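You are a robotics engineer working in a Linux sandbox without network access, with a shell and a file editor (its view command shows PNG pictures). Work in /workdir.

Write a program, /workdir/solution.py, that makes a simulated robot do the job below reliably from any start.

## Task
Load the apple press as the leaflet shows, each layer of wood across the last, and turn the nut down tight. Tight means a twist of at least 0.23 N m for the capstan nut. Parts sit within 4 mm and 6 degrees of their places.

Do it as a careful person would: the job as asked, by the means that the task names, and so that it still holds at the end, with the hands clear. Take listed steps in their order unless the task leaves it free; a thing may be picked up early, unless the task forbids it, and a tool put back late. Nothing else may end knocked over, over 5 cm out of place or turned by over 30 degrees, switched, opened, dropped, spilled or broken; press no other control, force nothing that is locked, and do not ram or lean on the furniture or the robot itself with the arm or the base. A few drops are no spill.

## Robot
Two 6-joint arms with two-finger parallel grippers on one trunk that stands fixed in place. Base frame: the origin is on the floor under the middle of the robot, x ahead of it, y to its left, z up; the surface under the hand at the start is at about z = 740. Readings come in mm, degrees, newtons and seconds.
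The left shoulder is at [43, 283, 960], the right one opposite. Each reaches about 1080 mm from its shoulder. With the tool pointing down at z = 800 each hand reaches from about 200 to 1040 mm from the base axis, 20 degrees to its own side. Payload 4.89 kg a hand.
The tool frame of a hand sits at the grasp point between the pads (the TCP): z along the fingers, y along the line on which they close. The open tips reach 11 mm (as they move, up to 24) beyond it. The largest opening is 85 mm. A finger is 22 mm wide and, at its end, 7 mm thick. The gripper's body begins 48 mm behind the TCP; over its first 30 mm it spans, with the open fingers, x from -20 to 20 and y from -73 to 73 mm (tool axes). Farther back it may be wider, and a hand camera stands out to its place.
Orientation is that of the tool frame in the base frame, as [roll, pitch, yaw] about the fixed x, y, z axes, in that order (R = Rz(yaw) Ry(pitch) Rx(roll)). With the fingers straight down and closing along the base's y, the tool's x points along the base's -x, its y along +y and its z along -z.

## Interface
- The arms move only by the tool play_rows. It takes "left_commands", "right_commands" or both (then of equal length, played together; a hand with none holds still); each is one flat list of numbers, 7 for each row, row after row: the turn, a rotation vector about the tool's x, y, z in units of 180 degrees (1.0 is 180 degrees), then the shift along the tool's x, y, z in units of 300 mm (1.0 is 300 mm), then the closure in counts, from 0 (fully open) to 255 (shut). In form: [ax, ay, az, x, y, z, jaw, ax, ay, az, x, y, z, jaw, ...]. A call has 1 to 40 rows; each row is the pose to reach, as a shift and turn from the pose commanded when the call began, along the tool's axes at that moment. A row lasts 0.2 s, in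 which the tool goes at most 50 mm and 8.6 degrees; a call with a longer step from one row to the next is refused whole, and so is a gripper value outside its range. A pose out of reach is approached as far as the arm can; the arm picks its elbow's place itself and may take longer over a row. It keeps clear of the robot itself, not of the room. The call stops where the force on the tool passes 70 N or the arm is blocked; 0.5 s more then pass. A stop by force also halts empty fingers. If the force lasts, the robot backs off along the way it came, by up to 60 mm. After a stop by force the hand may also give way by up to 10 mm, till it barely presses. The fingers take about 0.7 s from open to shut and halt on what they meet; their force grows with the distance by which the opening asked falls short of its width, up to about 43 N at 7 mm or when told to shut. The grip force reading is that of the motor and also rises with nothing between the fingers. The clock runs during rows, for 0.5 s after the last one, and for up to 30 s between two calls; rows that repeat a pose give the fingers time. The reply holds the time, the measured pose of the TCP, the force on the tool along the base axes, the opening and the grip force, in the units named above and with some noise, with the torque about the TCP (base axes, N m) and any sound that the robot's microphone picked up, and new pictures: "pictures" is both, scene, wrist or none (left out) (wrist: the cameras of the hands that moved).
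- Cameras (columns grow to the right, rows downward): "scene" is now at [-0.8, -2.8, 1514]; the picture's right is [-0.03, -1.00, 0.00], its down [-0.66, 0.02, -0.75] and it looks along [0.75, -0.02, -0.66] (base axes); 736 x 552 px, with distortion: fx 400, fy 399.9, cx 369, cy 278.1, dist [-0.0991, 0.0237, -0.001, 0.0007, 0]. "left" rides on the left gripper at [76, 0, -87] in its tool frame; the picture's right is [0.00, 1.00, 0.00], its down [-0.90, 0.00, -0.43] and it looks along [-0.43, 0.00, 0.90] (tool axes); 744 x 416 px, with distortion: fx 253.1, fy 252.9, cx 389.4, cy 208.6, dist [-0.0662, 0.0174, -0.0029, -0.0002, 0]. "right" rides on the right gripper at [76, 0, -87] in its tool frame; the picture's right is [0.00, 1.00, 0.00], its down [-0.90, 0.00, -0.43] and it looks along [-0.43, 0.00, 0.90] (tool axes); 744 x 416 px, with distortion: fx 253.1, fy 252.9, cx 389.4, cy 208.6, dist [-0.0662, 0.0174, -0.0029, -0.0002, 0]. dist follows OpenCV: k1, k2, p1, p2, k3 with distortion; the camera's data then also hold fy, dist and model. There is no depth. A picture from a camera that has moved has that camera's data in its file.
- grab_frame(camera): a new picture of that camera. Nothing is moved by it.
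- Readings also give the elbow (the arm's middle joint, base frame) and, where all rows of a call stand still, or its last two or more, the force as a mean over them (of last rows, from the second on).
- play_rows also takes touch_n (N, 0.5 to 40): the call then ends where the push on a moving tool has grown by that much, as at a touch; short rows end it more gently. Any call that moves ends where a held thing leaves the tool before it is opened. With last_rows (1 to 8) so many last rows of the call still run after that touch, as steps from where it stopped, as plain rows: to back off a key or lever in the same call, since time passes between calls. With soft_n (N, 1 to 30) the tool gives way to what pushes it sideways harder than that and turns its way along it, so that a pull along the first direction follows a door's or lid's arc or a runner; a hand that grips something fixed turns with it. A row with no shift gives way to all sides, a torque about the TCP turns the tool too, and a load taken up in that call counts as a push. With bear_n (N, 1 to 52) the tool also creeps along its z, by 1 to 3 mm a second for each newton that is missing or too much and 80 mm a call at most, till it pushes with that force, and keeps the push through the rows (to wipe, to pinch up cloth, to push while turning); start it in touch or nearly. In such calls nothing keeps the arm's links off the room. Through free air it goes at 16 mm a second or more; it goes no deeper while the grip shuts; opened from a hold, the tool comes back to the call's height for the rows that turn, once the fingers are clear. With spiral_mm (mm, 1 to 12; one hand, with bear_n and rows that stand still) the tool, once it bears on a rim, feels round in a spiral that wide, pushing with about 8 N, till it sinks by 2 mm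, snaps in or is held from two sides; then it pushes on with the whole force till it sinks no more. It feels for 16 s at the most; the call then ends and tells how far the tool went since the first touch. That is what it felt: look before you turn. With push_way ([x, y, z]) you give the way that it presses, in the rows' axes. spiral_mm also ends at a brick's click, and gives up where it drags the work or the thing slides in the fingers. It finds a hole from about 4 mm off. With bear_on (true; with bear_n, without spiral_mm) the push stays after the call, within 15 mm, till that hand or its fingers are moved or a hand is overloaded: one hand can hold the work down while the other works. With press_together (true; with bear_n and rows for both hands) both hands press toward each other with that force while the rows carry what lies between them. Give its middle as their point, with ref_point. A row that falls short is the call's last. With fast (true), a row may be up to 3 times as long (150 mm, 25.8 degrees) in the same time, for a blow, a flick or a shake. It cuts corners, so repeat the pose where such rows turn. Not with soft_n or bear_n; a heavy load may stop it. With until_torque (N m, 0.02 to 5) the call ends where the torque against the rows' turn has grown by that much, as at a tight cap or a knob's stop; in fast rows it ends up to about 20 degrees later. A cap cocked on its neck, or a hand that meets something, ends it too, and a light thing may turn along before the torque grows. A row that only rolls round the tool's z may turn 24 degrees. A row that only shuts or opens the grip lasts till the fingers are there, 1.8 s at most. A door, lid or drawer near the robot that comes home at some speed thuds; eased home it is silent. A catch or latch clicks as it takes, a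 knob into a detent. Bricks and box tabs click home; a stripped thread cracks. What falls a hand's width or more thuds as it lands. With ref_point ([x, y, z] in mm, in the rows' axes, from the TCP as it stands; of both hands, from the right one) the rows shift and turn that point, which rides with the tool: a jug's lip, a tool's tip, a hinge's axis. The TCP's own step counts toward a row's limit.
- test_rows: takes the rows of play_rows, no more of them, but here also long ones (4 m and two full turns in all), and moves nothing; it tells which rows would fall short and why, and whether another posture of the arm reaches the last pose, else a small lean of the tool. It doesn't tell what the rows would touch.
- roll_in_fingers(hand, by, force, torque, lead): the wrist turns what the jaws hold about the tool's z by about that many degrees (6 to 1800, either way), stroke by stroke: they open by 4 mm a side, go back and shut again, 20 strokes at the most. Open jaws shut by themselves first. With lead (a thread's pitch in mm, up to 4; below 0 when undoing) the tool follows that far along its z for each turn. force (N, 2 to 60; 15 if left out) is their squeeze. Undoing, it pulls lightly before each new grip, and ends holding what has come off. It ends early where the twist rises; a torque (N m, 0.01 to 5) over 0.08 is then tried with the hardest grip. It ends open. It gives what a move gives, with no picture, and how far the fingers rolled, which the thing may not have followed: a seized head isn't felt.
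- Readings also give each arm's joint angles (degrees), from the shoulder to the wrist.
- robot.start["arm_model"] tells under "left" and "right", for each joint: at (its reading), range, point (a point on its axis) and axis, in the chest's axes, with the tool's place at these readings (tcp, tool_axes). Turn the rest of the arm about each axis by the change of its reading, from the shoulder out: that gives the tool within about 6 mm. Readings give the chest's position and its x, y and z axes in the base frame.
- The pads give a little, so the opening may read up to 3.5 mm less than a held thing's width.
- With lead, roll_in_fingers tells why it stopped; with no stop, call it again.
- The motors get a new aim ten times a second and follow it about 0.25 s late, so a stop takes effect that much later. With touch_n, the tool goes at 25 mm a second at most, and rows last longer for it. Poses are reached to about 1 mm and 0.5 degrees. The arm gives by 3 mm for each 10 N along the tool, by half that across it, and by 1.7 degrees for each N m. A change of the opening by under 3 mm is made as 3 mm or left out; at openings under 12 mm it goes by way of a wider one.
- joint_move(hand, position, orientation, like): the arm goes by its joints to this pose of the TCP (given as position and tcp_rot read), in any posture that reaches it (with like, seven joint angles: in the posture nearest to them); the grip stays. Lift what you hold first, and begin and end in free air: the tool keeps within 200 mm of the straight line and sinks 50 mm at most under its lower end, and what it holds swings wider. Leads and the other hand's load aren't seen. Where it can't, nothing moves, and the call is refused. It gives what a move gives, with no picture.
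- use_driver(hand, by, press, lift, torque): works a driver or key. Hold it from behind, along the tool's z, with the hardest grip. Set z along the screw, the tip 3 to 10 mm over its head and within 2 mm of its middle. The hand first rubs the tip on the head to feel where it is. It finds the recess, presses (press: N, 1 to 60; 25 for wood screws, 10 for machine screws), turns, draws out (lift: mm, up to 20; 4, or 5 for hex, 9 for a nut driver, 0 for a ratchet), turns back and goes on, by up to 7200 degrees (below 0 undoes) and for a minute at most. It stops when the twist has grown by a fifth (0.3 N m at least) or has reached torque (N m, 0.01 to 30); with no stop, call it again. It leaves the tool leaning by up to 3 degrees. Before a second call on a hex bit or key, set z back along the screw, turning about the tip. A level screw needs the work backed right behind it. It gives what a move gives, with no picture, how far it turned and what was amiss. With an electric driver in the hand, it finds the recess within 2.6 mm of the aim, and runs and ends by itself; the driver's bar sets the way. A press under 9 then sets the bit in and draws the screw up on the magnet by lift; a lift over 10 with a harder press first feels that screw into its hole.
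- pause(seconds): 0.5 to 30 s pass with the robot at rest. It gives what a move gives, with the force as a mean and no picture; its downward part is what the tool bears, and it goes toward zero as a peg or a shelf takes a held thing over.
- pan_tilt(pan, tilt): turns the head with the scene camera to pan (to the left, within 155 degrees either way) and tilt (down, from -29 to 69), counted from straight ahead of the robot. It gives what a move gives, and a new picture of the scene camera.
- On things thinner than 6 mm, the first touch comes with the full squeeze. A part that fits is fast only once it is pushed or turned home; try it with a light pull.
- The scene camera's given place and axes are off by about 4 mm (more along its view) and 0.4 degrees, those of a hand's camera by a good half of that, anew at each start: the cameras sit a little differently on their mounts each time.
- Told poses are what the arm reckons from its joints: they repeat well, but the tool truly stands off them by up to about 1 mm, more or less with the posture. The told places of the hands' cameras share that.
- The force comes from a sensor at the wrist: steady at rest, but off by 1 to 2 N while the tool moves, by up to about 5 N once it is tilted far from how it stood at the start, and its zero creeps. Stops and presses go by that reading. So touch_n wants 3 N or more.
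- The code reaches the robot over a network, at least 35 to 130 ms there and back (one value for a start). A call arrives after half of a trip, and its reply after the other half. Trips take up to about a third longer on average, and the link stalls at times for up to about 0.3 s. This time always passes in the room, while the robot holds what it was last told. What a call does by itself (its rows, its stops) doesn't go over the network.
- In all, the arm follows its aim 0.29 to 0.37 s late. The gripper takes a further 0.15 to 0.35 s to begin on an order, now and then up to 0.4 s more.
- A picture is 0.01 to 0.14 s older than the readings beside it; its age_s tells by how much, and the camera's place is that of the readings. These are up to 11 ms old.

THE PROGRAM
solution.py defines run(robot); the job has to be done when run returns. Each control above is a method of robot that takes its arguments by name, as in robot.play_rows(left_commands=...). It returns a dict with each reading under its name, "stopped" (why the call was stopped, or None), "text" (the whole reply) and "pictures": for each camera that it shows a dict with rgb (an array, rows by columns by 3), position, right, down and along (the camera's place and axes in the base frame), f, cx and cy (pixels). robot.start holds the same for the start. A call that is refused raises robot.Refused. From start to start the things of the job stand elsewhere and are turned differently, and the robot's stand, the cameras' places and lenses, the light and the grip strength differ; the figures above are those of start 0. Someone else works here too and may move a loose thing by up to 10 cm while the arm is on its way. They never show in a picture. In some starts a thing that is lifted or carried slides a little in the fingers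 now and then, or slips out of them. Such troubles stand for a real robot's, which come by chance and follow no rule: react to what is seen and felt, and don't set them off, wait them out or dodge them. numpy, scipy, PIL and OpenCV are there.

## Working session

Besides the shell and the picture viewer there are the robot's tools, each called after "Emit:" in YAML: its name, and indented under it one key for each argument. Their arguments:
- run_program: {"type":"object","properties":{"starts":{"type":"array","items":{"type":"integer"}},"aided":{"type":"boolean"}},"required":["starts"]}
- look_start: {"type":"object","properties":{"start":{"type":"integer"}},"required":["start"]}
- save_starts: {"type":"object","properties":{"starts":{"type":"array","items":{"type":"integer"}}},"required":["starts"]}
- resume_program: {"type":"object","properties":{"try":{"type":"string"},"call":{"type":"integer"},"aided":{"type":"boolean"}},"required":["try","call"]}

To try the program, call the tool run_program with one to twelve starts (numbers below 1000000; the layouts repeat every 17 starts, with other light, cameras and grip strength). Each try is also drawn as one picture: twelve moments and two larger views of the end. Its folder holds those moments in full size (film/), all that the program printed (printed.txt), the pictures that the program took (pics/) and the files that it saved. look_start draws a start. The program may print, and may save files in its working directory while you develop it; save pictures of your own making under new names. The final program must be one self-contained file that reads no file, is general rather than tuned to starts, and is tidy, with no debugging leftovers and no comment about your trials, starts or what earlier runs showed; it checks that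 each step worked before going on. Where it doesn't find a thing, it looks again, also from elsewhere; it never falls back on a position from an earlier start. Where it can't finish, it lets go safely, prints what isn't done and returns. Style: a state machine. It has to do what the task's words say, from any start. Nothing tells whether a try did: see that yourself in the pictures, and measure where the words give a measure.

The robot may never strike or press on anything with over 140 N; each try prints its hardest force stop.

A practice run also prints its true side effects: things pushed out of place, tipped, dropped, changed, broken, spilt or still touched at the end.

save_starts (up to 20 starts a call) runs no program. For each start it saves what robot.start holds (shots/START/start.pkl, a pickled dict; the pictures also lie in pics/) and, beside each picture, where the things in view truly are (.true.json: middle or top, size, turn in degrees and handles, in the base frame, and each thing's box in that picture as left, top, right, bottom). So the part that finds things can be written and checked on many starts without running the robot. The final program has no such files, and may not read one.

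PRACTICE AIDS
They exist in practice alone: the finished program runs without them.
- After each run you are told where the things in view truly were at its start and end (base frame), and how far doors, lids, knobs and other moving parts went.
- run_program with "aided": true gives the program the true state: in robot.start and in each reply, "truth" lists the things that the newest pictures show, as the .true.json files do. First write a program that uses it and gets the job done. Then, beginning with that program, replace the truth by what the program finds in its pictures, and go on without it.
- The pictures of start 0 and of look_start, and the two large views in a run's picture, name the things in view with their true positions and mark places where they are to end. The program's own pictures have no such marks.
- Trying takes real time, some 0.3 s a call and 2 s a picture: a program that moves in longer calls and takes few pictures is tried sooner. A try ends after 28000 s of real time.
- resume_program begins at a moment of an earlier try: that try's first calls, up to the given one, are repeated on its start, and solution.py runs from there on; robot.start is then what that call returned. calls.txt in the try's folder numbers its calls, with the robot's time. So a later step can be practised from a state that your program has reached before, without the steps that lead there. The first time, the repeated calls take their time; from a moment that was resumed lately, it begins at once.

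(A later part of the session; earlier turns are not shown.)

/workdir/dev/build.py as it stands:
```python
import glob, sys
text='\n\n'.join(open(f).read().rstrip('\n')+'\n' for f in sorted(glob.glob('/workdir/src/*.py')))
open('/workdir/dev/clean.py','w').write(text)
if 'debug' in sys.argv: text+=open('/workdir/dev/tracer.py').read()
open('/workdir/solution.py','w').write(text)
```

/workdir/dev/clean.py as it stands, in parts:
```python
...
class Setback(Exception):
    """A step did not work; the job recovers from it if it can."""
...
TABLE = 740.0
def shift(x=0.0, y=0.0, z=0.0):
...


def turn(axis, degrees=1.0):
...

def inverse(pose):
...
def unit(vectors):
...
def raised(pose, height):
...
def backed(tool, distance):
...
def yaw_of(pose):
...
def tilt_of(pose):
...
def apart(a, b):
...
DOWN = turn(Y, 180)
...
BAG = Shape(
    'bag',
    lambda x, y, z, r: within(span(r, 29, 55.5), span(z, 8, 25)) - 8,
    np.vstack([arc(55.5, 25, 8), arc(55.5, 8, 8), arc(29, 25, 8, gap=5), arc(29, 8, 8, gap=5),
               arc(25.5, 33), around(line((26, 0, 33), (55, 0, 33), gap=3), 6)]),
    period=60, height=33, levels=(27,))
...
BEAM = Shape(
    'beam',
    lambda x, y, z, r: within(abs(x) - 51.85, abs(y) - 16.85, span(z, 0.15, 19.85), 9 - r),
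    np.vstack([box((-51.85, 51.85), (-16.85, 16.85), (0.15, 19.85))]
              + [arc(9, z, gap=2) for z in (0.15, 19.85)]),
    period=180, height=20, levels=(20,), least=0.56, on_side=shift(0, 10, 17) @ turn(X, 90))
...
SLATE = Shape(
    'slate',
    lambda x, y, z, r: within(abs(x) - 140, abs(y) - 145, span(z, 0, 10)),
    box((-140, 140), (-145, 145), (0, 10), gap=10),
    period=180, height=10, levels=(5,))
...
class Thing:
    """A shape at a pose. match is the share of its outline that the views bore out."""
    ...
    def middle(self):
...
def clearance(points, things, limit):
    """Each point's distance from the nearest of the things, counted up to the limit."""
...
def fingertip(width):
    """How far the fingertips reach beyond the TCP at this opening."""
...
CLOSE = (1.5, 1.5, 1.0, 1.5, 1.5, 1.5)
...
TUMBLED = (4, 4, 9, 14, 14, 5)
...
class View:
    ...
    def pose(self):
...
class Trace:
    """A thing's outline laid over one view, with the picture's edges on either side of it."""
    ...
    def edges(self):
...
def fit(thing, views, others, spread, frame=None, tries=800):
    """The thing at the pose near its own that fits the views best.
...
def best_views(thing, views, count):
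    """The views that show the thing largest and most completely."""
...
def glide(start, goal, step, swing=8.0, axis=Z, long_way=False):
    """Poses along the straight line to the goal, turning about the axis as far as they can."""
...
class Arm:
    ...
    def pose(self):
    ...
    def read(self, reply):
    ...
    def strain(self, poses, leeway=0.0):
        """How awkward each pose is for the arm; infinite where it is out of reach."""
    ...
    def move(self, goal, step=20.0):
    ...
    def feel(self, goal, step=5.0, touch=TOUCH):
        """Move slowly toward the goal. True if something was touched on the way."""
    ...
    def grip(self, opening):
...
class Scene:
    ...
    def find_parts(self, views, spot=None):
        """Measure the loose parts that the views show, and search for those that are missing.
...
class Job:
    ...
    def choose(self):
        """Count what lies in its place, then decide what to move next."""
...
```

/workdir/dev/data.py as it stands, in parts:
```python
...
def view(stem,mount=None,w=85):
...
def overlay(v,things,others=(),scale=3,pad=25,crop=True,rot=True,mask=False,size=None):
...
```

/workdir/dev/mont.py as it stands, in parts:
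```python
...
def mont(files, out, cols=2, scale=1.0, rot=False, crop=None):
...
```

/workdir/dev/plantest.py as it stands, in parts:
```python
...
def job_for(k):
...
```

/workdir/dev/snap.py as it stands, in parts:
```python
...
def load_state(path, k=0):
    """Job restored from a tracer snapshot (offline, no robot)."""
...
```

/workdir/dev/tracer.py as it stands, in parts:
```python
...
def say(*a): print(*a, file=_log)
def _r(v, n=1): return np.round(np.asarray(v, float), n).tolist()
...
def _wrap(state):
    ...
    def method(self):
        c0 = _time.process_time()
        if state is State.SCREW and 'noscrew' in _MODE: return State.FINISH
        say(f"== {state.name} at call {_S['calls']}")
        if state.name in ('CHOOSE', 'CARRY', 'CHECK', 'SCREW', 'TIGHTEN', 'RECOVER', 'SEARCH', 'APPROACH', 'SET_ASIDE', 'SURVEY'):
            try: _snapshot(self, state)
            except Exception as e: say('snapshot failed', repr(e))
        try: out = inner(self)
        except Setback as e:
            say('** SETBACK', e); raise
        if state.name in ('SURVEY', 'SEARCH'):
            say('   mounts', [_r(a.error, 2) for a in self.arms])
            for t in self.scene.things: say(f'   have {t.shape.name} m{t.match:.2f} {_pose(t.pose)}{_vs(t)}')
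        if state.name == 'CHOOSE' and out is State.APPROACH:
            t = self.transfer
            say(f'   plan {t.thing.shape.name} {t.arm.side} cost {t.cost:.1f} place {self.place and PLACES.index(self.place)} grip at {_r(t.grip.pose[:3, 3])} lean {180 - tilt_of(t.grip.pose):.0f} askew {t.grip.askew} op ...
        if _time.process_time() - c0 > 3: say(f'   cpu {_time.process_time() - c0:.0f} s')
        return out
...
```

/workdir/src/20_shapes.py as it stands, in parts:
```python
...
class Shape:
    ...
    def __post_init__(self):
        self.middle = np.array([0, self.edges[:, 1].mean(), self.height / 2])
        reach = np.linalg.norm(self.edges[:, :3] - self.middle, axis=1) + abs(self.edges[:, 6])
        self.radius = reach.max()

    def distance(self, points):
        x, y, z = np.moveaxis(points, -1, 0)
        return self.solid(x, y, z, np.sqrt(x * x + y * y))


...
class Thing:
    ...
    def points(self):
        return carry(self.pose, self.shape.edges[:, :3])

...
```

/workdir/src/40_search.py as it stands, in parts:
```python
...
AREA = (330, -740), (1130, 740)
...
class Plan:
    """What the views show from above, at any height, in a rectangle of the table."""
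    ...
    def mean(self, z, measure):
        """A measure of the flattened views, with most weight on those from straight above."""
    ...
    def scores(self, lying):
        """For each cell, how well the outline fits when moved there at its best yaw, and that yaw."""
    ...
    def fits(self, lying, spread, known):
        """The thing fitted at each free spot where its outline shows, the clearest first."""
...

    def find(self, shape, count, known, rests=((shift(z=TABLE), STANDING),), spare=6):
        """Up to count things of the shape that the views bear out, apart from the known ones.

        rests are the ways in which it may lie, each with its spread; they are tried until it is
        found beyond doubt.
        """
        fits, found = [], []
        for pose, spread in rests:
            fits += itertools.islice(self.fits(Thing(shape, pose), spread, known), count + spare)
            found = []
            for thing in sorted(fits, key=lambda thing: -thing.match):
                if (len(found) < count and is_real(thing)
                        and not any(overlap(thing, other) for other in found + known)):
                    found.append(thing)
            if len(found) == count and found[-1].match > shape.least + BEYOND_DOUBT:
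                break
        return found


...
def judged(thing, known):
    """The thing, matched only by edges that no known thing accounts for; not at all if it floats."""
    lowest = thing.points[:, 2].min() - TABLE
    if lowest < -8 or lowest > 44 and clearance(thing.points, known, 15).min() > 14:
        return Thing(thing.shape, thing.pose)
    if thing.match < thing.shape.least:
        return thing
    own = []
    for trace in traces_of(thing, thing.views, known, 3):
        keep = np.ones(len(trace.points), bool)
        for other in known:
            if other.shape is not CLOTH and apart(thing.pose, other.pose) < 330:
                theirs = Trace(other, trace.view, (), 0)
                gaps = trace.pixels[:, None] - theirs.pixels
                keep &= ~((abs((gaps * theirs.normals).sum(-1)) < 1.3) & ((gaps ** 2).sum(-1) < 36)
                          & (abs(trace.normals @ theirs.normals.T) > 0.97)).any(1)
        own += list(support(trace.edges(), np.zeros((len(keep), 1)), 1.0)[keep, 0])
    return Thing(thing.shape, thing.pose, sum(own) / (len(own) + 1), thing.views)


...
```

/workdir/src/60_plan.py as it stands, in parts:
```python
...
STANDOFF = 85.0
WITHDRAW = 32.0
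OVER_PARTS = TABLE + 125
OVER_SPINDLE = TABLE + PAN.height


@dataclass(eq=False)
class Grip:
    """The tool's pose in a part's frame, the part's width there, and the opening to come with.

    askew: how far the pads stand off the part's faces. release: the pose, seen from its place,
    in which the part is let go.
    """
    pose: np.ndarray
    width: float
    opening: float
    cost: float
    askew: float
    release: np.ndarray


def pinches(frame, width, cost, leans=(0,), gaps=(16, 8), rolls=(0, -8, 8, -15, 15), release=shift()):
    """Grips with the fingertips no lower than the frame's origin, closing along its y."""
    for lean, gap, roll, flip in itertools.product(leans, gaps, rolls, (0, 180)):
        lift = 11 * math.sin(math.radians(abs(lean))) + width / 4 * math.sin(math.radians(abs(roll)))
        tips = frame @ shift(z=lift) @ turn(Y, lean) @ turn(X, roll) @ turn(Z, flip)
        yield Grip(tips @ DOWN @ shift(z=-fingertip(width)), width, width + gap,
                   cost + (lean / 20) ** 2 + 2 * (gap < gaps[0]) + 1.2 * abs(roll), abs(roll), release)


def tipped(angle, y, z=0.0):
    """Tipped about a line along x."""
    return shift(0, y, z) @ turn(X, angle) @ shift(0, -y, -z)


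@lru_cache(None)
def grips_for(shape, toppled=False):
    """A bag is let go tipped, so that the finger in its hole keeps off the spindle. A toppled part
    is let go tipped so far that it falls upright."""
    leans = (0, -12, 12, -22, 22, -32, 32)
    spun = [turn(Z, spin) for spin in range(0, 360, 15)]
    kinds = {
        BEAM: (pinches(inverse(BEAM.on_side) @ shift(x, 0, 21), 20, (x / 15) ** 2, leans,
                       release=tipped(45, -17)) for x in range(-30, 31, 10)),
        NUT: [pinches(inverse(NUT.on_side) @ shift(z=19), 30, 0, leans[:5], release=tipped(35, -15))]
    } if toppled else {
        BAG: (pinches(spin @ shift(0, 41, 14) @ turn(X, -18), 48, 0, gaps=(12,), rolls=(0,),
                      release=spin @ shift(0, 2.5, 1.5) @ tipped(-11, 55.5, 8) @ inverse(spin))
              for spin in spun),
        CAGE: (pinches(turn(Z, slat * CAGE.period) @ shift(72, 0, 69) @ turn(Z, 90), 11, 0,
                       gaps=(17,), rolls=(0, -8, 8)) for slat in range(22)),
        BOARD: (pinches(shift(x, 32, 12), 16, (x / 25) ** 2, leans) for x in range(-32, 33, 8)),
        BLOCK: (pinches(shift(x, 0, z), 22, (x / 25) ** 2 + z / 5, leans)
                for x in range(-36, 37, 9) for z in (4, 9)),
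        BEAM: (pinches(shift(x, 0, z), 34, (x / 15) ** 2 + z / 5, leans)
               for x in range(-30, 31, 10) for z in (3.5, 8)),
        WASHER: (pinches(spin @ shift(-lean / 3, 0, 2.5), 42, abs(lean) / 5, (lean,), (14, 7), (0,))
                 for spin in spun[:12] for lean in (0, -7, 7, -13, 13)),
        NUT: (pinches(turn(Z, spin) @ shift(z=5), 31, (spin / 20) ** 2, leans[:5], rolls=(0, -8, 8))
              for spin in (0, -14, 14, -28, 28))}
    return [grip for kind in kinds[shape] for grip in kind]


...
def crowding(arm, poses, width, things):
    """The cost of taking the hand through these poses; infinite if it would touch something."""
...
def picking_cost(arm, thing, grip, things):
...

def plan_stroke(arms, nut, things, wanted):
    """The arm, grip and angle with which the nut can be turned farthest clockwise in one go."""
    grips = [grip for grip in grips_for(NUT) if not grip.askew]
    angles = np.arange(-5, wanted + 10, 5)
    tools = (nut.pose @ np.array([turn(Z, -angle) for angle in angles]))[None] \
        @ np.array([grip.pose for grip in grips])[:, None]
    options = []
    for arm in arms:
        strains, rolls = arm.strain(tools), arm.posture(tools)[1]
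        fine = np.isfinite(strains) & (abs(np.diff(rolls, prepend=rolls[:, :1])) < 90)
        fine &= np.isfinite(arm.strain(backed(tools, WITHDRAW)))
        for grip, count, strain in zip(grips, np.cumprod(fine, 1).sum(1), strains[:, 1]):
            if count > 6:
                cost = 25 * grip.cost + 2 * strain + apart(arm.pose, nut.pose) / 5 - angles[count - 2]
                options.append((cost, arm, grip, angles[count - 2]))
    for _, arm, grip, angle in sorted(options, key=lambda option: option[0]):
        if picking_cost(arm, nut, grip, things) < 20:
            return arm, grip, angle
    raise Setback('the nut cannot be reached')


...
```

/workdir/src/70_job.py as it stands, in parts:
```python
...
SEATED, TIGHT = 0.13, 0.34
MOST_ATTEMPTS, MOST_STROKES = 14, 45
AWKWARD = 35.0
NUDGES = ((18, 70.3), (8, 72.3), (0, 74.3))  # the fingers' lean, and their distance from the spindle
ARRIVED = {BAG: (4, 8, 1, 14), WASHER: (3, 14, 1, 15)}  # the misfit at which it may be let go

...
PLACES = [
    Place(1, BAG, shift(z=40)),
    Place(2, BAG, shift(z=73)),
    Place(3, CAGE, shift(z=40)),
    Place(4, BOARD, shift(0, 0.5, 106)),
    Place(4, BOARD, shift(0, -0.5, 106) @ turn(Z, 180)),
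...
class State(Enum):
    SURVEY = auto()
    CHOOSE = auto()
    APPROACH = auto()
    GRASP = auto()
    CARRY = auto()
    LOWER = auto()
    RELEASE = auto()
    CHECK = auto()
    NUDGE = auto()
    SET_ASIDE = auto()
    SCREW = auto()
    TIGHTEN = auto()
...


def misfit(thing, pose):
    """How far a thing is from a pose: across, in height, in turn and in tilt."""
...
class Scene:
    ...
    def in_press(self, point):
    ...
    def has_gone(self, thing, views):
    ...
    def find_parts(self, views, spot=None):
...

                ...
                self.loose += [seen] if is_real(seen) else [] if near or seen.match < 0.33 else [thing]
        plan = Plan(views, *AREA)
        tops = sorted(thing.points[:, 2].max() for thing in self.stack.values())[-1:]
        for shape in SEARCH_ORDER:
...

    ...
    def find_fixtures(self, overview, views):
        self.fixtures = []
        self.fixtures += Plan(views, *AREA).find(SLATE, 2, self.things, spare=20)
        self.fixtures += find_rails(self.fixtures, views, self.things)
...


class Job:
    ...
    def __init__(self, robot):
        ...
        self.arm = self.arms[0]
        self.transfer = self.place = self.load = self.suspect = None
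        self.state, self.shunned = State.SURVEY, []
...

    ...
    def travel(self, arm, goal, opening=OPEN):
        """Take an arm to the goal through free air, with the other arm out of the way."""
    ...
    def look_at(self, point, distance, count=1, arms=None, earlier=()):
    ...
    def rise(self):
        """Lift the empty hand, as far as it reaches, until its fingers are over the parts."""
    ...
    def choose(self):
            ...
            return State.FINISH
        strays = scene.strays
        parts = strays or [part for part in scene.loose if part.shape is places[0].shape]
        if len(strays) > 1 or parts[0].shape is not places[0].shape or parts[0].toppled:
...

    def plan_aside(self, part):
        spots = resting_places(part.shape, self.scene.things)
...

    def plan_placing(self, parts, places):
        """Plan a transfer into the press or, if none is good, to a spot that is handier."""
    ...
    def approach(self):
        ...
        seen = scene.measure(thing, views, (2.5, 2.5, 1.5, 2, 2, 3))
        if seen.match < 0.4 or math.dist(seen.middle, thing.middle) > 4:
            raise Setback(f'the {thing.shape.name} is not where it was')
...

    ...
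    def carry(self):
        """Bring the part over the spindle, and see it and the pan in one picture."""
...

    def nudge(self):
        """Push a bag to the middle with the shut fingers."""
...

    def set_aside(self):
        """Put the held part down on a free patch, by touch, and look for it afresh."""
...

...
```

```bash
cd /workdir && export OMP_NUM_THREADS=1 OPENBLAS_NUM_THREADS=1; sed -i 's/for x in range(-32, 33, 8)),/for x in range(-30, 31, 6)),/' src/60_plan.py; python3 dev/build.py debug; cat > w/t7.py <<'E'
import sys,time; sys.path.insert(0,'/workdir/dev')
from snap import *
d='/workdir/runs/016_start33/'
for names in (['234_right','241_right','244_right'],['273_right', '275_right', '278_right', '280_right', '283_left', '285_left', '287_left', '289_left', '293_right', '295_right']):
    J=load_state(d+'state_0233_SEARCH.pkl'); s=J.scene
    E={a.side:a.error for a in J.arms}
    V=[view(d+'pics/'+n,E[n[4:]]) for n in names]
    t0=time.time(); s.find_parts(V,J.suspect)
    for t in s.loose: print(t.shape.name,round(t.match,2),t.middle.round(1),round(yaw_of(t.pose)),round(tilt_of(t.pose)),t.toppled)
    print(round(time.time()-t0))
    b=[t for t in s.loose if t.shape is BEAM]
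    if b:
        J.attempts=0; print(J.choose(),J.transfer.cost,J.transfer.arm.side,J.transfer.grip.pose.round(2)[:3].tolist(),J.place)
        cv2.imwrite('/workdir/w/a.png',mont([overlay(v,b,s.things,size=380,pad=50) for v in b[0].views],3))
E
python3 w/t7.py
```

```text
nut 0.59 [ 679.2 -300.3  766.6] 90 4 False
washer 0.8 [ 716.2 -404.3  759.9] 0 12 False
beam 0.76 [ 946.6 -282.   754.6] 85 17 False
1
State.APPROACH 29.099814585543918 right [[0.93, -0.1, 0.36, -8.46], [-0.0, -0.97, -0.26, 6.05], [0.37, 0.24, -0.9, 35.26]] Place(layer=6, shape=Shape(name='beam', solid=<function <lambda> at 0x7fa0229244a0>, edges=array([[-51.85      , -16.85      ,   2.12      , ...,   0.        ,
          1.        ,   0.        ],
       [-51.85      , -16.85      ,   6.06      , ...,   0.        ,
          1.        ,   0.        ],
       [-51.85      , -16.85      ,  10.        , ...,   0.        ,
          1.        ,   0.        ],
       ...,
       [  7.62051779,  -4.78828869,  19.85      , ...,   0.8467242 ,
          0.        ,   0.        ],
       [  8.49494997,  -2.97251156,  19.85      , ...,   0.94388333,
          0.        ,   0.        ],
       [  8.94340989,  -1.00768028,  19.85      , ...,   0.99371221,
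          0.        ,   0.        ]], shape=(212, 7)), period=180, height=20, levels=(20,), least=0.56, on_side=array([[ 1.000000e+00,  0.000000e+00,  0.000000e+00,  0.000000e+00],
       [ 0.000000e+00,  6.123234e-17, -1.000000e+00,  1.000000e+01],
       [ 0.000000e+00,  1.000000e+00,  6.123234e-17,  1.700000e+01],
       [ 0.000000e+00,  0.000000e+00,  0.000000e+00,  1.000000e+00]])), pose=array([[  1.,   0.,   0.,   0.],
       [  0.,   1.,   0.,   0.],
       [  0.,   0.,   1., 154.],
       [  0.,   0.,   0.,   1.]]))Traceback (most recent call last):
  File "/workdir/w/t7.py", line 14, in <module>
    cv2.imwrite('/workdir/w/a.png',mont([overlay(v,b,s.things,size=380,pad=50) for v in b[0].views],3))
                                   ~~~~^^^^^^^^^^^^^^^^^^^^^^^^^^^^^^^^^^^^^^^^^^^^^^^^^^^^^^^^^^^^^^^
  File "/workdir/dev/mont.py", line 15, in mont
    cv2.imwrite(out,M)
    ~~~~~~~~~~~^^^^^^^
cv2.error: OpenCV(4.12.0) :-1: error: (-5:Bad argument) in function 'imwrite'
> Overload resolution failed:
>  - Expected 'filename' to be a str or path-like object
>  - Expected 'filename' to be a str or path-like object
```

```bash
cd /workdir && export OMP_NUM_THREADS=1 OPENBLAS_NUM_THREADS=1; head -5 dev/mont.py; cat > w/t7.py <<'E'
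import sys,time; sys.path.insert(0,'/workdir/dev')
from snap import *
d='/workdir/runs/016_start33/'
F=[os.path.basename(f)[:-4] for f in sorted(glob.glob(d+'pics/*.png'))]
ims=[]
for lo,hi in ((250,264),(272,296),(296,330)):
    names=[f for f in F if lo<=int(f[:3])<=hi and 'scene' not in f]
    J=load_state(d+'state_0233_SEARCH.pkl'); s=J.scene
    E={a.side:a.error for a in J.arms}
    V=[view(d+'pics/'+n,E[n[4:]]) for n in names]
    t0=time.time(); s.find_parts(V,J.suspect)
    b=[t for t in s.loose if t.shape is BEAM]
    print(len(V),len(s.loose),[(round(t.match,2),t.middle.round(1),round(yaw_of(t.pose)),round(tilt_of(t.pose)),t.toppled) for t in b],round(time.time()-t0))
    if b:
        J.attempts=0
        try: print(J.choose(),J.transfer.cost,J.transfer.arm.side,J.transfer.grip.pose.round(2)[:3].tolist(),J.place is None)
        except Setback as e: print(e)
        ims+=[overlay(v,b,s.things,size=300,pad=50) for v in b[0].views]
mont(ims,'/workdir/w/a.png',3)
E
python3 w/t7.py 2>&1 | tail -12
```

```text
import sys, cv2, numpy as np
def mont(files, out, cols=2, scale=1.0, rot=False, crop=None):
    ims=[]
    for f in files:
        im=cv2.imread(f) if isinstance(f,str) else f
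4 3 [(np.float64(0.78), array([ 946.7, -283.1,  754.2]), 85, 17, False)] 1
State.APPROACH 29.553282734290885 right [[0.85, -0.14, 0.51, -11.97], [-0.0, -0.97, -0.26, 6.05], [0.53, 0.22, -0.82, 35.18]] False
10 2 [] 6
11 3 [(np.float64(0.57), array([343.5,  -3.3, 757.7]), -90, 85, True)] 7
State.APPROACH 1.3598915702346144 left [[-1.0, 0.0, 0.0, -0.0], [-0.0, 0.0, -1.0, 28.34], [-0.0, -1.0, -0.0, 10.0]] True
```

```bash
cd /workdir && export OMP_NUM_THREADS=1 OPENBLAS_NUM_THREADS=1; cat > w/t8.py <<'E'
import sys,time; sys.path.insert(0,'/workdir/dev')
from snap import *
d='/workdir/runs/016_start33/'
F=[os.path.basename(f)[:-4] for f in sorted(glob.glob(d+'pics/*.png'))]
J=load_state(d+'state_0233_SEARCH.pkl'); s=J.scene
E={a.side:a.error for a in J.arms}
V=[view(d+'pics/'+n,E[n[4:]]) for n in F if int(n[:3])>264 and 'scene' not in n]
t=Thing(BEAM,shift(973.3,-282.1,740)@turn(Z,91)@BEAM.on_side)
B=best_views(t,V,8); ims=[]
for v in B:
    f=fit(t,[v],s.things,CLOSE); print(os.path.basename(v.name),round(f.match,2),len(Trace(f,v,s.things,3).points),v.pose[:3,3].round())
    ims.append(overlay(v,[f],s.things,size=330,pad=50))
mont(ims,'/workdir/w/a.png',4)
E
python3 w/t8.py 2>&1 | tail -12
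```

```text
273_right 0.8 112 [ 920. -298. 1110.]
275_right 0.72 142 [ 871. -148. 1080.]
278_right 0.81 140 [ 765. -334. 1061.]
280_right 0.84 145 [ 738. -135. 1086.]
396_right 0.75 145 [ 704. -370. 1124.]
336_right 0.77 134 [ 652. -320. 1126.]
394_right 0.8 145 [ 704.  -88. 1123.]
426_right 0.76 145 [ 651. -380. 1128.]
```

View /workdir/w/a.png

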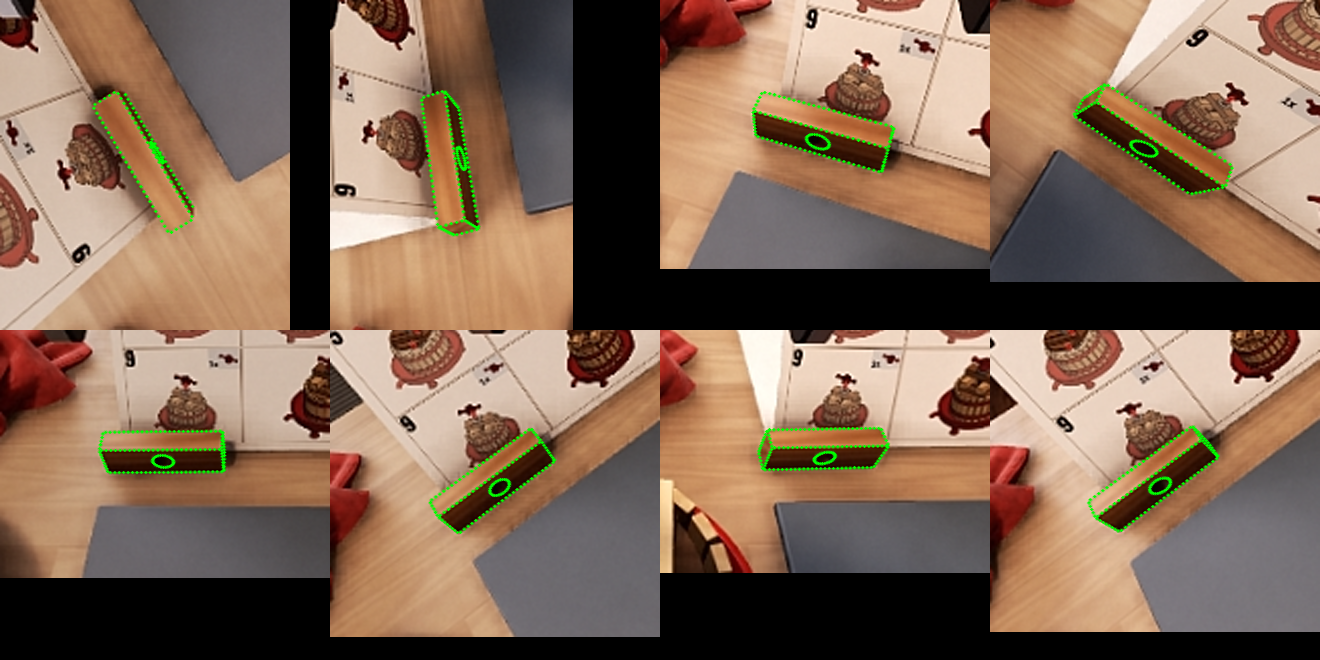

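```bash
cd /workdir && export OMP_NUM_THREADS=1 OPENBLAS_NUM_THREADS=1; cat > w/t8.py <<'E'
import sys,time; sys.path.insert(0,'/workdir/dev')
from snap import *
d='/workdir/runs/016_start33/'
F=[os.path.basename(f)[:-4] for f in sorted(glob.glob(d+'pics/*.png'))]
J=load_state(d+'state_0233_SEARCH.pkl'); s=J.scene
E={a.side:a.error for a in J.arms}
V=[view(d+'pics/'+n,E[n[4:]]) for n in F if 272<int(n[:3])<282 and 'scene' not in n]
P=Plan(V,*AREA); ly=Thing(BEAM,raised(BEAM.on_side,745))
best,yaws=P.scores(ly)
i,j=int((973-330)/2),int((-282+740)/2); w=best[i-4:i+5,j-4:j+5]; print(w.max(), np.unravel_index(w.argmax(),w.shape))
peaks=np.argwhere(best==ndimage.maximum_filter(best,7)); print('rank',(best[tuple(peaks.T)]>w.max()).sum())
for f in itertools.islice(P.fits(ly,TUMBLED,s.things),14): print(round(f.match,2),f.middle.round(),round(tilt_of(f.pose)),len(f.views))
E
python3 w/t8.py 2>&1 | tail -22
```

```text
0.5477772746204213 (np.int64(6), np.int64(3))
rank 8
0.22 [845. 170. 761.] 91 1
0.57 [1074.  -30.  763.] 89 1
0.2 [843. 158. 762.] 90 1
0.49 [1061.  -35.  763.] 86 2
0.51 [1049.  -37.  765.] 82 2
0.45 [860.  46. 758.] 97 3
0.18 [846. 182. 765.] 90 1
0.23 [841. 147. 766.] 90 1
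0.75 [ 972. -283.  758.] 89 3
0.18 [848. 194. 765.] 90 1
0.48 [1030.  -48.  765.] 79 2
0.5 [1041.  -44.  763.] 93 2
0.0 [807.  49. 753.] 84 0
0.0 [841.  50. 748.] 97 0
```

```bash
cd /workdir && export OMP_NUM_THREADS=1 OPENBLAS_NUM_THREADS=1; python3 - <<'E'
def sub(path, old, new, count=1):
    s=open(path).read(); assert s.count(old)>=1, (path, old[:60]); open(path,'w').write(s.replace(old,new,count))
p='src/70_job.py'
sub(p,"        plan = Plan(views, *AREA)\n        tops","        plan = Plan(views, *(AREA if spot is None else (spot[:2] - 220, spot[:2] + 220)))\n        tops")
sub(p,"        if seen.match < 0.4 or math.dist(seen.middle, thing.middle) > 4:","""        others = [other for other in scene.things if other is not thing]
        if judged(seen, others).match < thing.shape.least - 0.06 or math.dist(seen.middle, thing.middle) > 4:""")
p='src/40_search.py'
sub(p,"spare=6):","spare=20):")
sub(p,"    if thing.match < thing.shape.least:\n","    if thing.match < thing.shape.least - 0.1:\n")
sub('src/70_job.py',".find(SLATE, 2, self.things, spare=20)",".find(SLATE, 2, self.things)")
E
python3 dev/build.py debug; python3 w/t7.py 2>&1 | tail -6 | cut -c1-200; (python3 dev/survtest.py 0 2 4 6 8 13 > w/s1.txt 2>&1 & python3 dev/survtest.py 9 10 11 15 16 > w/s2.txt 2>&1; wait); cat w/s1.txt w/s2.txt | grep -v "^[0-9]* *$" | grep -v png | sed "s/\['slat', 'slat', 'rail', 'leaf', 'clot'\]/ok/" | cut -c1-120
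```

```text
4 3 [(np.float64(0.79), array([ 946.7, -283.1,  754.3]), 85, 17, False)] 1
State.APPROACH 29.563826090624218 right [[-0.85, 0.14, 0.51, -11.97], [-0.0, 0.97, -0.26, 6.05], [-0.53, -0.22, -0.82, 35.18]] False
10 3 [(np.float64(0.75), array([ 972.2, -283. ,  757.4]), -89, 90, True)] 3
no way is found to take the beam
11 3 [(np.float64(0.73), array([ 968.8, -278.7,  760.7]), -88, 91, True)] 3
State.APPROACH 23.67228237254205 right [[-1.0, 0.0, 0.0, -10.0], [-0.0, 0.14, -0.99, 28.8], [-0.0, -0.99, -0.14, 13.39]] True
0 pan [-1.   0.   0.1] sp 0.4 m0.67; nut err 2.9 m0.64; ok; minm 0.64 cpu 19
2 pan [-0.2 -0.4 -0.1] sp 0.3 m0.71; ok; minm 0.60 cpu 18
4 pan [ 0.   0.7 -0.1] sp -0.6 m0.67; leaflet err 2.7 m0.63; ok; minm 0.60 cpu 19
6 pan [-0.6 -0.7  0.1] sp -0.4 m0.71; ok; minm 0.65 cpu 18
8 pan [0.7 0.5 0. ] sp -0.1 m0.69; ok; minm 0.60 cpu 18
13 pan [-1. -1. -0.] sp 0.6 m0.66; ok; minm 0.55 cpu 22
9 pan [0.8 0.5 0. ] sp 0.3 m0.69; ok; minm 0.59 cpu 25
10 pan [0.1 0.2 0. ] sp 0.3 m0.72; nut err 2.9 m0.66; ok; minm 0.59 cpu 26
11 pan [ 0.9  0.5 -0. ] sp -0.1 m0.70; ok; minm 0.58 cpu 19
15 pan [-1.9  1.6 -0. ] sp -0.4 m0.66; half-moon board err 2.7 m0.73; block err 2.6 m0.70; half-moon board err 2.7 m0.68
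16 pan [-0.4  0.6  0. ] sp -0.4 m0.72; ok; minm 0.62 cpu 17
```

```bash
cd /workdir && export OMP_NUM_THREADS=1 OPENBLAS_NUM_THREADS=1; python3 - <<'E'
def sub(path, old, new, count=1):
    s=open(path).read(); assert s.count(old)>=1, (path, old[:60]); open(path,'w').write(s.replace(old,new,count))
def between(path, a, b, new):
    s=open(path).read(); i=s.index(a); j=s.index(b,i+1) if b else len(s); open(path,'w').write(s[:i]+new+s[j:])
p='src/60_plan.py'
sub(p,"def plan_stroke(",'''@dataclass(eq=False)
class Push:
    """A level stroke of the shut fingers against a thing."""
    thing: Thing
    start: np.ndarray
    end: np.ndarray
    cost: float
    arm: Arm = None


def centring_pushes(bag, centre):
    """Pushes that bring a bag to the centre."""
    x, y, _ = bag.middle - centre
    side = shift(*centre[:2], bag.pose[2, 3]) @ turn(Z, math.degrees(math.atan2(y, x)))
    for (lean, radius), flip in itertools.product(((18, 70.3), (8, 72.3), (0, 74.3)), (90, 270)):
        end = backed(side @ shift(radius, 0, 13) @ turn(Y, lean) @ turn(Z, flip) @ DOWN, fingertip(0))
        yield Push(bag, shift(*(math.hypot(x, y) + 8) * side[:3, 0]) @ end, end, -lean / 4)


def freeing_pushes(thing, things):
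    """Pushes that bring a hemmed-in part out into the open."""
    others = [other for other in things if other is not thing]
    tall = [other for other in others if other.shape is not SLATE]
    points, low, high = thing.points, thing.points[:, 2].min(), thing.points[:, 2].max()
    at_first = min(clearance(points, others, 0).min(), 0)
    for heading, distance in itertools.product(range(0, 360, 20), (35, 65)):
        frame = shift(*thing.middle[:2]) @ turn(Z, heading)
        way = points + np.linspace(0, distance, 7)[1:, None, None] * frame[:3, 0]
        if clearance(way, others, 0).min() < at_first - 3 or way[..., 0].min() < AREA[0][0] + 70:
            continue
        local = carry(inverse(frame), points)
        rear = local[abs(local[:, 1]) < 14, 0].min()
        cost = 40 - clearance(way[-1], tall, 40).min() + distance / 20
        for z, (yaw, back) in itertools.product({low + 4, max(low + 4, high - 10)},
                                                ((0, 15), (0, 21), (90, 12))):
            for grip in pinches(frame @ shift(rear - back, 0, z) @ turn(Z, yaw), 0, cost,
                                (0, -15, 15, -30, 30), gaps=(0,), rolls=(0,)):
                end = shift(*(distance + 5) * frame[:3, 0]) @ grip.pose
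                yield Push(thing, grip.pose, end, grip.cost)


def plan_push(arms, pushes, things):
    """The cheapest of the pushes for which there is room, or None."""
    pushes, best = list(pushes), None
    if not pushes:
        return None
    starts, ends = np.array([(push.start, push.end) for push in pushes]).swapaxes(0, 1)
    costs = np.array([arm.strain(starts) + arm.strain(raised(starts, 70)) + arm.strain(ends)
                      + apart(arm.pose, starts[0]) / 200 + [push.cost for push in pushes]
                      for arm in arms])
    for flat in np.argsort(costs, axis=None):
        a, k = np.unravel_index(flat, costs.shape)
        push, limit = pushes[k], best.cost if best else np.inf
        if costs[a, k] >= limit:
            break
        cost = costs[a, k] + crowding(arms[a], [raised(push.start, z) for z in (0, 20, 45, 70)], 0, things)
        if cost < limit:
            cost += crowding(arms[a], glide(push.start, push.end, 20), 0,
                             [other for other in things if other is not push.thing])
        if cost < limit:
            best = Push(push.thing, push.start, push.end, cost, arms[a])
    return best


def plan_stroke(''')
p='src/70_job.py'
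sub(p,"NUDGES = ((18, 70.3), (8, 72.3), (0, 74.3))  # the fingers' lean, and their distance from the spindle\n","")
sub(p,"MOST_ATTEMPTS, MOST_STROKES = 14, 45","MOST_ATTEMPTS, MOST_STROKES = 20, 45")
sub(p,"    NUDGE = auto()\n","    CENTRE = auto()\n    FREE = auto()\n")
sub(p,"self.transfer = self.place = self.load = self.suspect = None","self.transfer = self.push = self.place = self.load = self.suspect = None")
between(p,"        strays = scene.strays\n","    def plan_aside",'''        strays, things = scene.strays, scene.things
        parts = strays or [part for part in scene.loose if part.shape is places[0].shape]
        if len(strays) > 1 or parts[0].shape is not places[0].shape or parts[0].toppled:
            self.transfer, self.place = self.plan_aside(parts[0]), None
        elif strays and parts[0].shape is BAG and self.attempts < 8 and all(
                misfit(parts[0], scene.frame @ places[0].pose) < (14, 4, 1, 5)):
            self.push = plan_push(self.arms, centring_pushes(parts[0], scene.pan.middle), things)
            if self.push:
                self.place = places[0]
                return State.CENTRE
            self.plan_placing(parts, places)
        else:
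            self.plan_placing(parts, places)
        part = self.transfer.thing if self.transfer else parts[0]
        if not strays and self.is_hemmed_in():
            self.push = plan_push(self.arms, freeing_pushes(part, things), things)
            if self.push:
                return State.FREE
        if not self.transfer:
            raise Setback(f'no way is found to take the {part.shape.name}')
        return State.APPROACH

    def is_hemmed_in(self):
        """Whether the planned grip is too tight a fit; each failed attempt lowers the bar."""
        plan = self.transfer
        return not plan or (picking_cost(plan.arm, plan.thing, plan.grip, self.scene.things)
                            > max(26 - 2 * self.attempts, 12))

''')
between(p,"    def nudge(self)","    def set_aside",'''    def push_part(self):
        """Carry out the planned push. False if the fingers did not get down behind the part."""
        arm, start, end = self.push.arm, self.push.start, self.push.end
        self.suspect = self.push.thing.middle
        self.travel(arm, raised(start, 70), 0)
        arm.grip(0)
        behind = not arm.feel(start) or apart(arm.pose, start) < 2.5
        if behind:
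            arm.feel(end, step=2, touch=12)
            self.push.thing.pose = shift(*(arm.pose - start)[:2, 3] - 8 * unit((end - start)[:2, 3])) \\
                @ self.push.thing.pose
            arm.move(shift(*6 * unit((start - end)[:3, 3])) @ arm.pose, step=5)
        self.rise()
        return behind

    def centre(self):
        """Push a bag to the middle of the press."""
        self.push_part()
        return State.CHECK

    def free(self):
        """Push a hemmed-in part out into the open, and look for it afresh."""
        part = self.push.thing
        self.suspect = part.middle
        if self.scene.has_gone(part, self.look_at(part.middle, 220, arms=[self.push.arm])):
            raise Setback(f'the {part.shape.name} is not where it was')
        self.push_part()
        self.suspect = part.middle
        return State.SEARCH

''')
sub(p,'''        """Carry out the planned push. False if the fingers did not get down behind the part."""
        arm, start, end = self.push.arm, self.push.start, self.push.end
        self.suspect = self.push.thing.middle
''','''        """Carry out the planned push, unless the fingers do not get down behind the part."""
        arm, part, start, end = self.push.arm, self.push.thing, self.push.start, self.push.end
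        way, self.suspect = unit((end - start)[:3, 3]), part.middle
''')
between(p,"        behind = not arm.feel(start)","    def centre",'''        if not arm.feel(start) or apart(arm.pose, start) < 2.5:
            arm.feel(end, step=2, touch=12)
            part.pose = shift(*max(apart(arm.pose, start) - PUSH_RUN_UP, 0) * way) @ part.pose
            arm.move(shift(*-6 * way) @ arm.pose, step=5)
        self.rise()

''')
sub('src/60_plan.py',"WITHDRAW = 32.0\n","WITHDRAW = 32.0\nPUSH_RUN_UP = 8.0\n")
sub('src/60_plan.py',"(math.hypot(x, y) + 8) * side","(math.hypot(x, y) + PUSH_RUN_UP) * side")
sub('src/60_plan.py',"(distance + 5) * frame","(distance + PUSH_RUN_UP) * frame")
sub('dev/tracer.py',"        if _time.process_time() - c0 > 3","        if state.name == 'CHOOSE' and out in (State.FREE, State.CENTRE):\n            say(f'   push {self.push.thing.shape.name} {self.push.arm.side} cost {self.push.cost:.1f} {_r(self.push.start[:3, 3])} -> {_r(self.push.end[:3, 3])} lean {180 - tilt_of(self.push.start):.0f}')\n        if _time.process_time() - c0 > 3")
E
python3 dev/build.py debug; sed -i 's/print(J.choose(),J.transfer.cost.*/print(J.choose(),J.push and (J.push.cost,J.push.arm.side,J.push.start.round(2)[:3].tolist(),J.push.end[:3,3].round()),round(time.time()-t0))/; s/((250,264),(272,296)/((272,296)/' w/t7.py;  python3 w/t7.py 2>&1 | tail -6 | cut -c1-260
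cat > dev/droptest.py <<'E'
"""random level drop poses near each part's start: is there a transfer, else a push?"""
import sys,time,io,contextlib; sys.path.insert(0,'/workdir/dev')
from plantest import *
from collections import Counter
C=Counter()
for k in map(int,sys.argv[1:]):
    rnd=np.random.default_rng(k)
    for idx in (0,2,3,5,6,7,8,9):
        J=job_for(k); s=J.scene
        for pl in PLACES[:idx]:
            s.loose.remove([t for t in s.loose if t.shape is pl.shape][0]); s.stack[pl]=Thing(pl.shape,s.frame@pl.pose)
        sh=PLACES[idx].shape; mine=[t for t in s.loose if t.shape is sh]
        for t in mine[1:]:
            s.loose.remove(t); pl=[p for p in PLACES if p.shape is sh and p not in s.stack][0]; s.stack[pl]=Thing(sh,s.frame@pl.pose)
        t=mine[0]; others=[o for o in s.things if o is not t]; p0=t.pose.copy()
        for _ in range(200):
            d=rnd.uniform(-1,1,2)*110; rest=sh.on_side if sh.on_side is not None and rnd.random()<0.3 else np.eye(4)
            P=shift(*p0[:2,3]+d,740)@turn(Z,yaw_of(p0)+rnd.normal()*25)@rest
            if clearance(Thing(sh,raised(P,5)).points,[o for o in others if o.shape is SLATE],0).min()<0: P=raised(P,10)
            g=clearance(Thing(sh,P).points,[o for o in others if o.shape is not SLATE],30).min()
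            if 0<g<12 and not s.in_press(P[:3,3]): break
        else: continue
        t.pose=P; t0=time.time(); trail=[]
        try:
            with contextlib.redirect_stdout(io.StringIO()):
                for _ in range(4):
                    st=J.choose(); trail.append(st.name[:4]+('%.0f'%(J.transfer.cost if st is State.APPROACH else J.push.cost))+('v' if st is State.APPROACH and J.place is None else ''))
                    if st is State.FREE: J.push_part()
                    else: break
        except Setback as e: trail.append('SETBACK '+str(e))
        C[(len(trail),trail[-1][:4])]+=1
        if len(trail)>1 or 'SET' in trail[-1] or time.time()-t0>25: print(k,sh.name,'T' if t.toppled else '',P[:3,3].round(),trail,J.notes,round(time.time()-t0),flush=True)
print(C)
E
(python3 dev/droptest.py 0 1 2 3 4 5 6 7 8 > w/s1.txt 2>&1 & python3 dev/droptest.py 9 10 11 12 13 14 15 16 > w/s2.txt 2>&1; wait); cat w/s1.txt w/s2.txt | cut -c1-170
```

```text
10 3 [(np.float64(0.75), array([ 972.2, -283. ,  757.4]), -89, 90, True)] 2
State.FREE (np.float64(47.10566326175395), 'right', [[-0.85, 0.17, 0.49, 971.52], [0.15, 0.98, -0.09, -217.03], [-0.5, 0.0, -0.87, 791.1]], array([ 959., -289.,  791.])) 5
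11 3 [(np.float64(0.73), array([ 968.8, -278.7,  760.7]), -88, 91, True)] 2
State.APPROACH None 4
0 block  [ 810. -154.  740.] ['FREE37', 'APPR26'] [] 12
1 block  [ 866. -143.  740.] ['FREE43', 'SETBACK no way is found to take the block'] [] 52
2 washer  [ 561. -518.  740.] ['SETBACK no way is found to take the washer'] [] 3
3 nut  [ 685. -166.  740.] ['FREE45', 'SETBACK no way is found to take the nut'] [] 20
4 bag  [ 613. -367.  740.] ['FREE10', 'FREE6', 'APPR6'] [] 4
5 bag  [743. 220. 740.] ['FREE51', 'FREE24', 'FREE7', 'APPR8'] [] 7
8 bag  [832. 199. 740.] ['FREE20', 'FREE6', 'FREE6', 'FREE6'] [] 7
Counter({(1, 'APPR'): 59, (2, 'SETB'): 2, (2, 'APPR'): 1, (1, 'SETB'): 1, (3, 'APPR'): 1, (4, 'APPR'): 1, (4, 'FREE'): 1})
9 bag  [717. 182. 740.] ['FREE11', 'FREE6', 'FREE6', 'APPR8'] [] 7
10 half-moon board  [681. -79. 740.] ['SETBACK no way is found to take the half-moon board'] [] 24
12 nut  [ 760. -176.  740.] ['SETBACK no way is found to take the nut'] [] 16
13 block  [ 877. -131.  740.] ['FREE47', 'SETBACK no way is found to take the block'] [] 48
14 bag  [711. 285. 740.] ['FREE26', 'FREE10', 'APPR10'] [] 3
14 nut T [673. -41. 755.] ['FREE39', 'APPR4v'] [] 9
15 bag  [794. 258. 740.] ['FREE17', 'FREE6', 'APPR10'] [] 2
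Counter({(1, 'APPR'): 53, (1, 'SETB'): 2, (3, 'APPR'): 2, (4, 'APPR'): 1, (2, 'SETB'): 1, (2, 'APPR'): 1})
```

```bash
cd /workdir && export OMP_NUM_THREADS=1 OPENBLAS_NUM_THREADS=1; python3 - <<'E'
s=open('dev/droptest.py').read()
s=s.replace("                    st=J.choose();","                    snaps.append((J,t.pose.copy())); st=J.choose(); trail.append('t%.0f'%J.transfer.cost if J.transfer else 'none');")
s=s.replace("t.pose=P; t0","t.pose=P; snaps=[]; t0").replace("C[(len(trail),","C[(len(snaps),").replace("if len(trail)>1 or 'SET'","if len(snaps)>1 or 'SET'")
s=s.replace("flush=True)\n","flush=True); draw(s,t,[p for _,p in snaps],f'/workdir/w/d_{k}_{idx}.png')\n")
s=s.replace("C=Counter()","""C=Counter()
def draw(s,t,poses,out):
    im=np.full((400,400,3),255,np.uint8); c=poses[0][:2,3]
    def dots(P,col):
        for p in P: cv2.circle(im,(int(200-(p[1]-c[1])),int(200-(p[0]-c[0]))),1,col,-1)
    for o in s.things:
        if o is not t: dots(o.points,(150,150,150) if o.shape is SLATE else (0,0,0))
    for p,col in zip(poses,((0,0,255),(0,160,0),(255,0,0),(200,0,200))): dots(Thing(t.shape,p).points,col)
    cv2.putText(im,os.path.basename(out),(5,15),0,0.5,(255,0,0)); cv2.imwrite(out,im)""")
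open('dev/droptest.py','w').write(s)
E
(python3 dev/droptest.py 1 2 3 4 8 > w/s1.txt 2>&1 & python3 dev/droptest.py 10 12 13 > w/s2.txt 2>&1; wait); cat w/s1.txt w/s2.txt | cut -c1-170; python3 -c "
import sys,glob; sys.path.insert(0,'dev'); from mont import mont; mont(sorted(glob.glob('w/d_*.png')),'w/a.png',4,0.8)"
```

```text
1 block  [ 866. -143.  740.] ['none', 'FREE43', 'SETBACK no way is found to take the block'] [] 57
2 washer  [ 561. -518.  740.] ['SETBACK no way is found to take the washer'] [] 3
3 nut  [ 685. -166.  740.] ['none', 'FREE45', 'SETBACK no way is found to take the nut'] [] 20
4 bag  [ 613. -367.  740.] ['none', 'FREE10', 'none', 'FREE6', 't6', 'APPR6'] [] 3
8 bag  [832. 199. 740.] ['none', 'FREE20', 'none', 'FREE6', 'none', 'FREE6', 'none', 'FREE6'] [] 7
Counter({(1, 'APPR'): 30, (2, 'SETB'): 2, (1, 'SETB'): 1, (3, 'APPR'): 1, (4, 'FREE'): 1})
10 half-moon board  [681. -79. 740.] ['SETBACK no way is found to take the half-moon board'] [] 26
12 nut  [ 760. -176.  740.] ['SETBACK no way is found to take the nut'] [] 17
13 block  [ 877. -131.  740.] ['none', 'FREE47', 'SETBACK no way is found to take the block'] [] 47
Counter({(1, 'APPR'): 20, (1, 'SETB'): 2, (2, 'SETB'): 1})
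```

View /workdir/w/a.png

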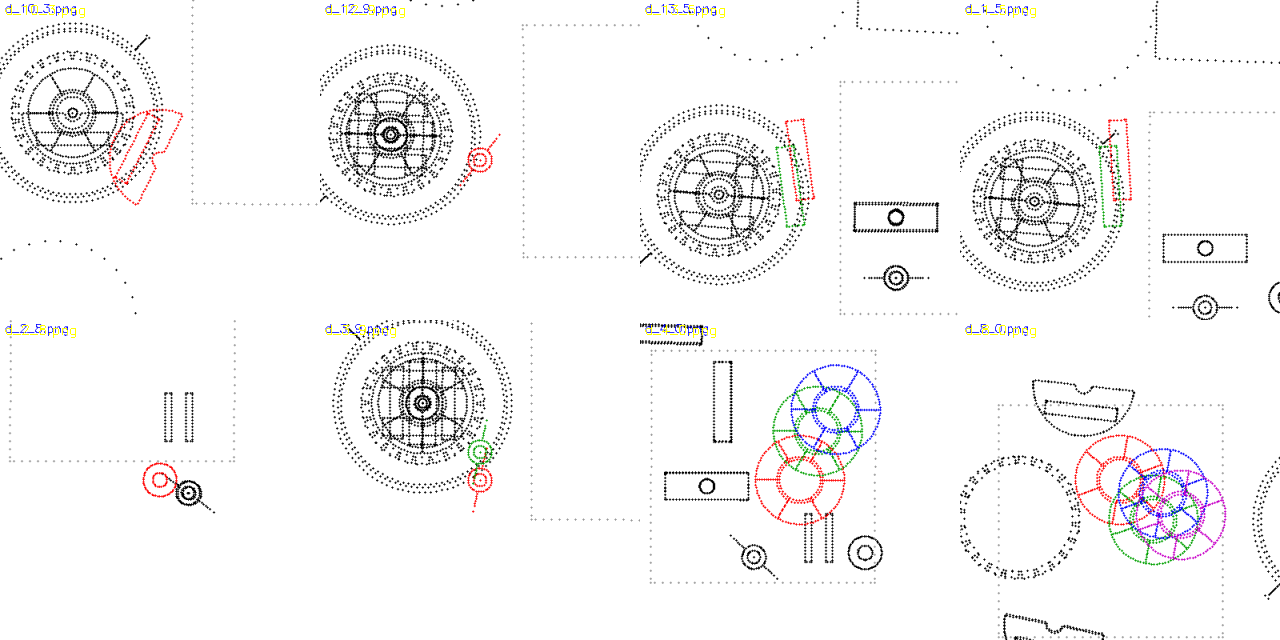

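```bash
cd /workdir && export OMP_NUM_THREADS=1 OPENBLAS_NUM_THREADS=1; python3 - <<'E'
def sub(path, old, new, count=1):
    s=open(path).read(); assert s.count(old)>=1, (path, old[:60]); open(path,'w').write(s.replace(old,new,count))
def between(path, a, b, new):
    s=open(path).read(); i=s.index(a); j=s.index(b,i+1) if b else len(s); open(path,'w').write(s[:i]+new+s[j:])
p='src/20_shapes.py'
between(p,"        self.middle = np.array([0, self.edges","    def distance(self, points):\n        x, y",'''        points, tangents, rounding = np.hsplit(self.edges, [3, 6])
        sideways = unit(np.cross(tangents, Z + X / 100))
        ways = sideways, np.cross(tangents, sideways)
        self.points = np.unique(np.vstack([points + rounding * way for way in ways]), axis=0)
        self.middle = np.array([0, points[:, 1].mean(), self.height / 2])
        self.radius = np.linalg.norm(self.points - self.middle, axis=1).max()

''')
sub(p,"return carry(self.pose, self.shape.edges[:, :3])","return carry(self.pose, self.shape.points)")
p='src/60_plan.py'
between(p,"    points, low, high = thing.points","    for heading, distance",'''    low, high = thing.points[:, 2].min(), thing.points[:, 2].max()
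    points = np.vstack([thing.points, thing.points * (1, 1, 0) + (TABLE + 36) * Z])  # not under the pan
    at_first = min(clearance(points, others, 0).min(), 0)
''')
p='src/70_job.py'
sub(p,'''            if self.push:
                return State.FREE
        if not self.transfer:
''','''            if self.push:
                return State.FREE
        for other in scene.loose:
            if not self.transfer and other is not part and other.distance(part.points).min() < 25:
                self.transfer, self.place = self.plan_aside(other), None
        if not self.transfer:
''')
sub('dev/droptest.py',"and not s.in_press(P[:3,3])","and np.hypot(*(Thing(sh,P).points-s.pan.middle).T[:2]).min()>109")
E
rm w/d_*.png; python3 dev/build.py debug; (python3 dev/droptest.py 0 1 2 3 4 5 6 7 8 > w/s1.txt 2>&1 & python3 dev/droptest.py 9 10 11 12 13 14 15 16 > w/s2.txt 2>&1; wait); cat w/s1.txt w/s2.txt | cut -c1-170
```

```text
Counter({(1, 'APPR'): 66})
12 nut T [ 725. -191.  755.] ['none', 'FREE28', 'none', 'FREE5', 't7', 'APPR7v'] [] 16
Counter({(1, 'APPR'): 59, (3, 'APPR'): 1})
```

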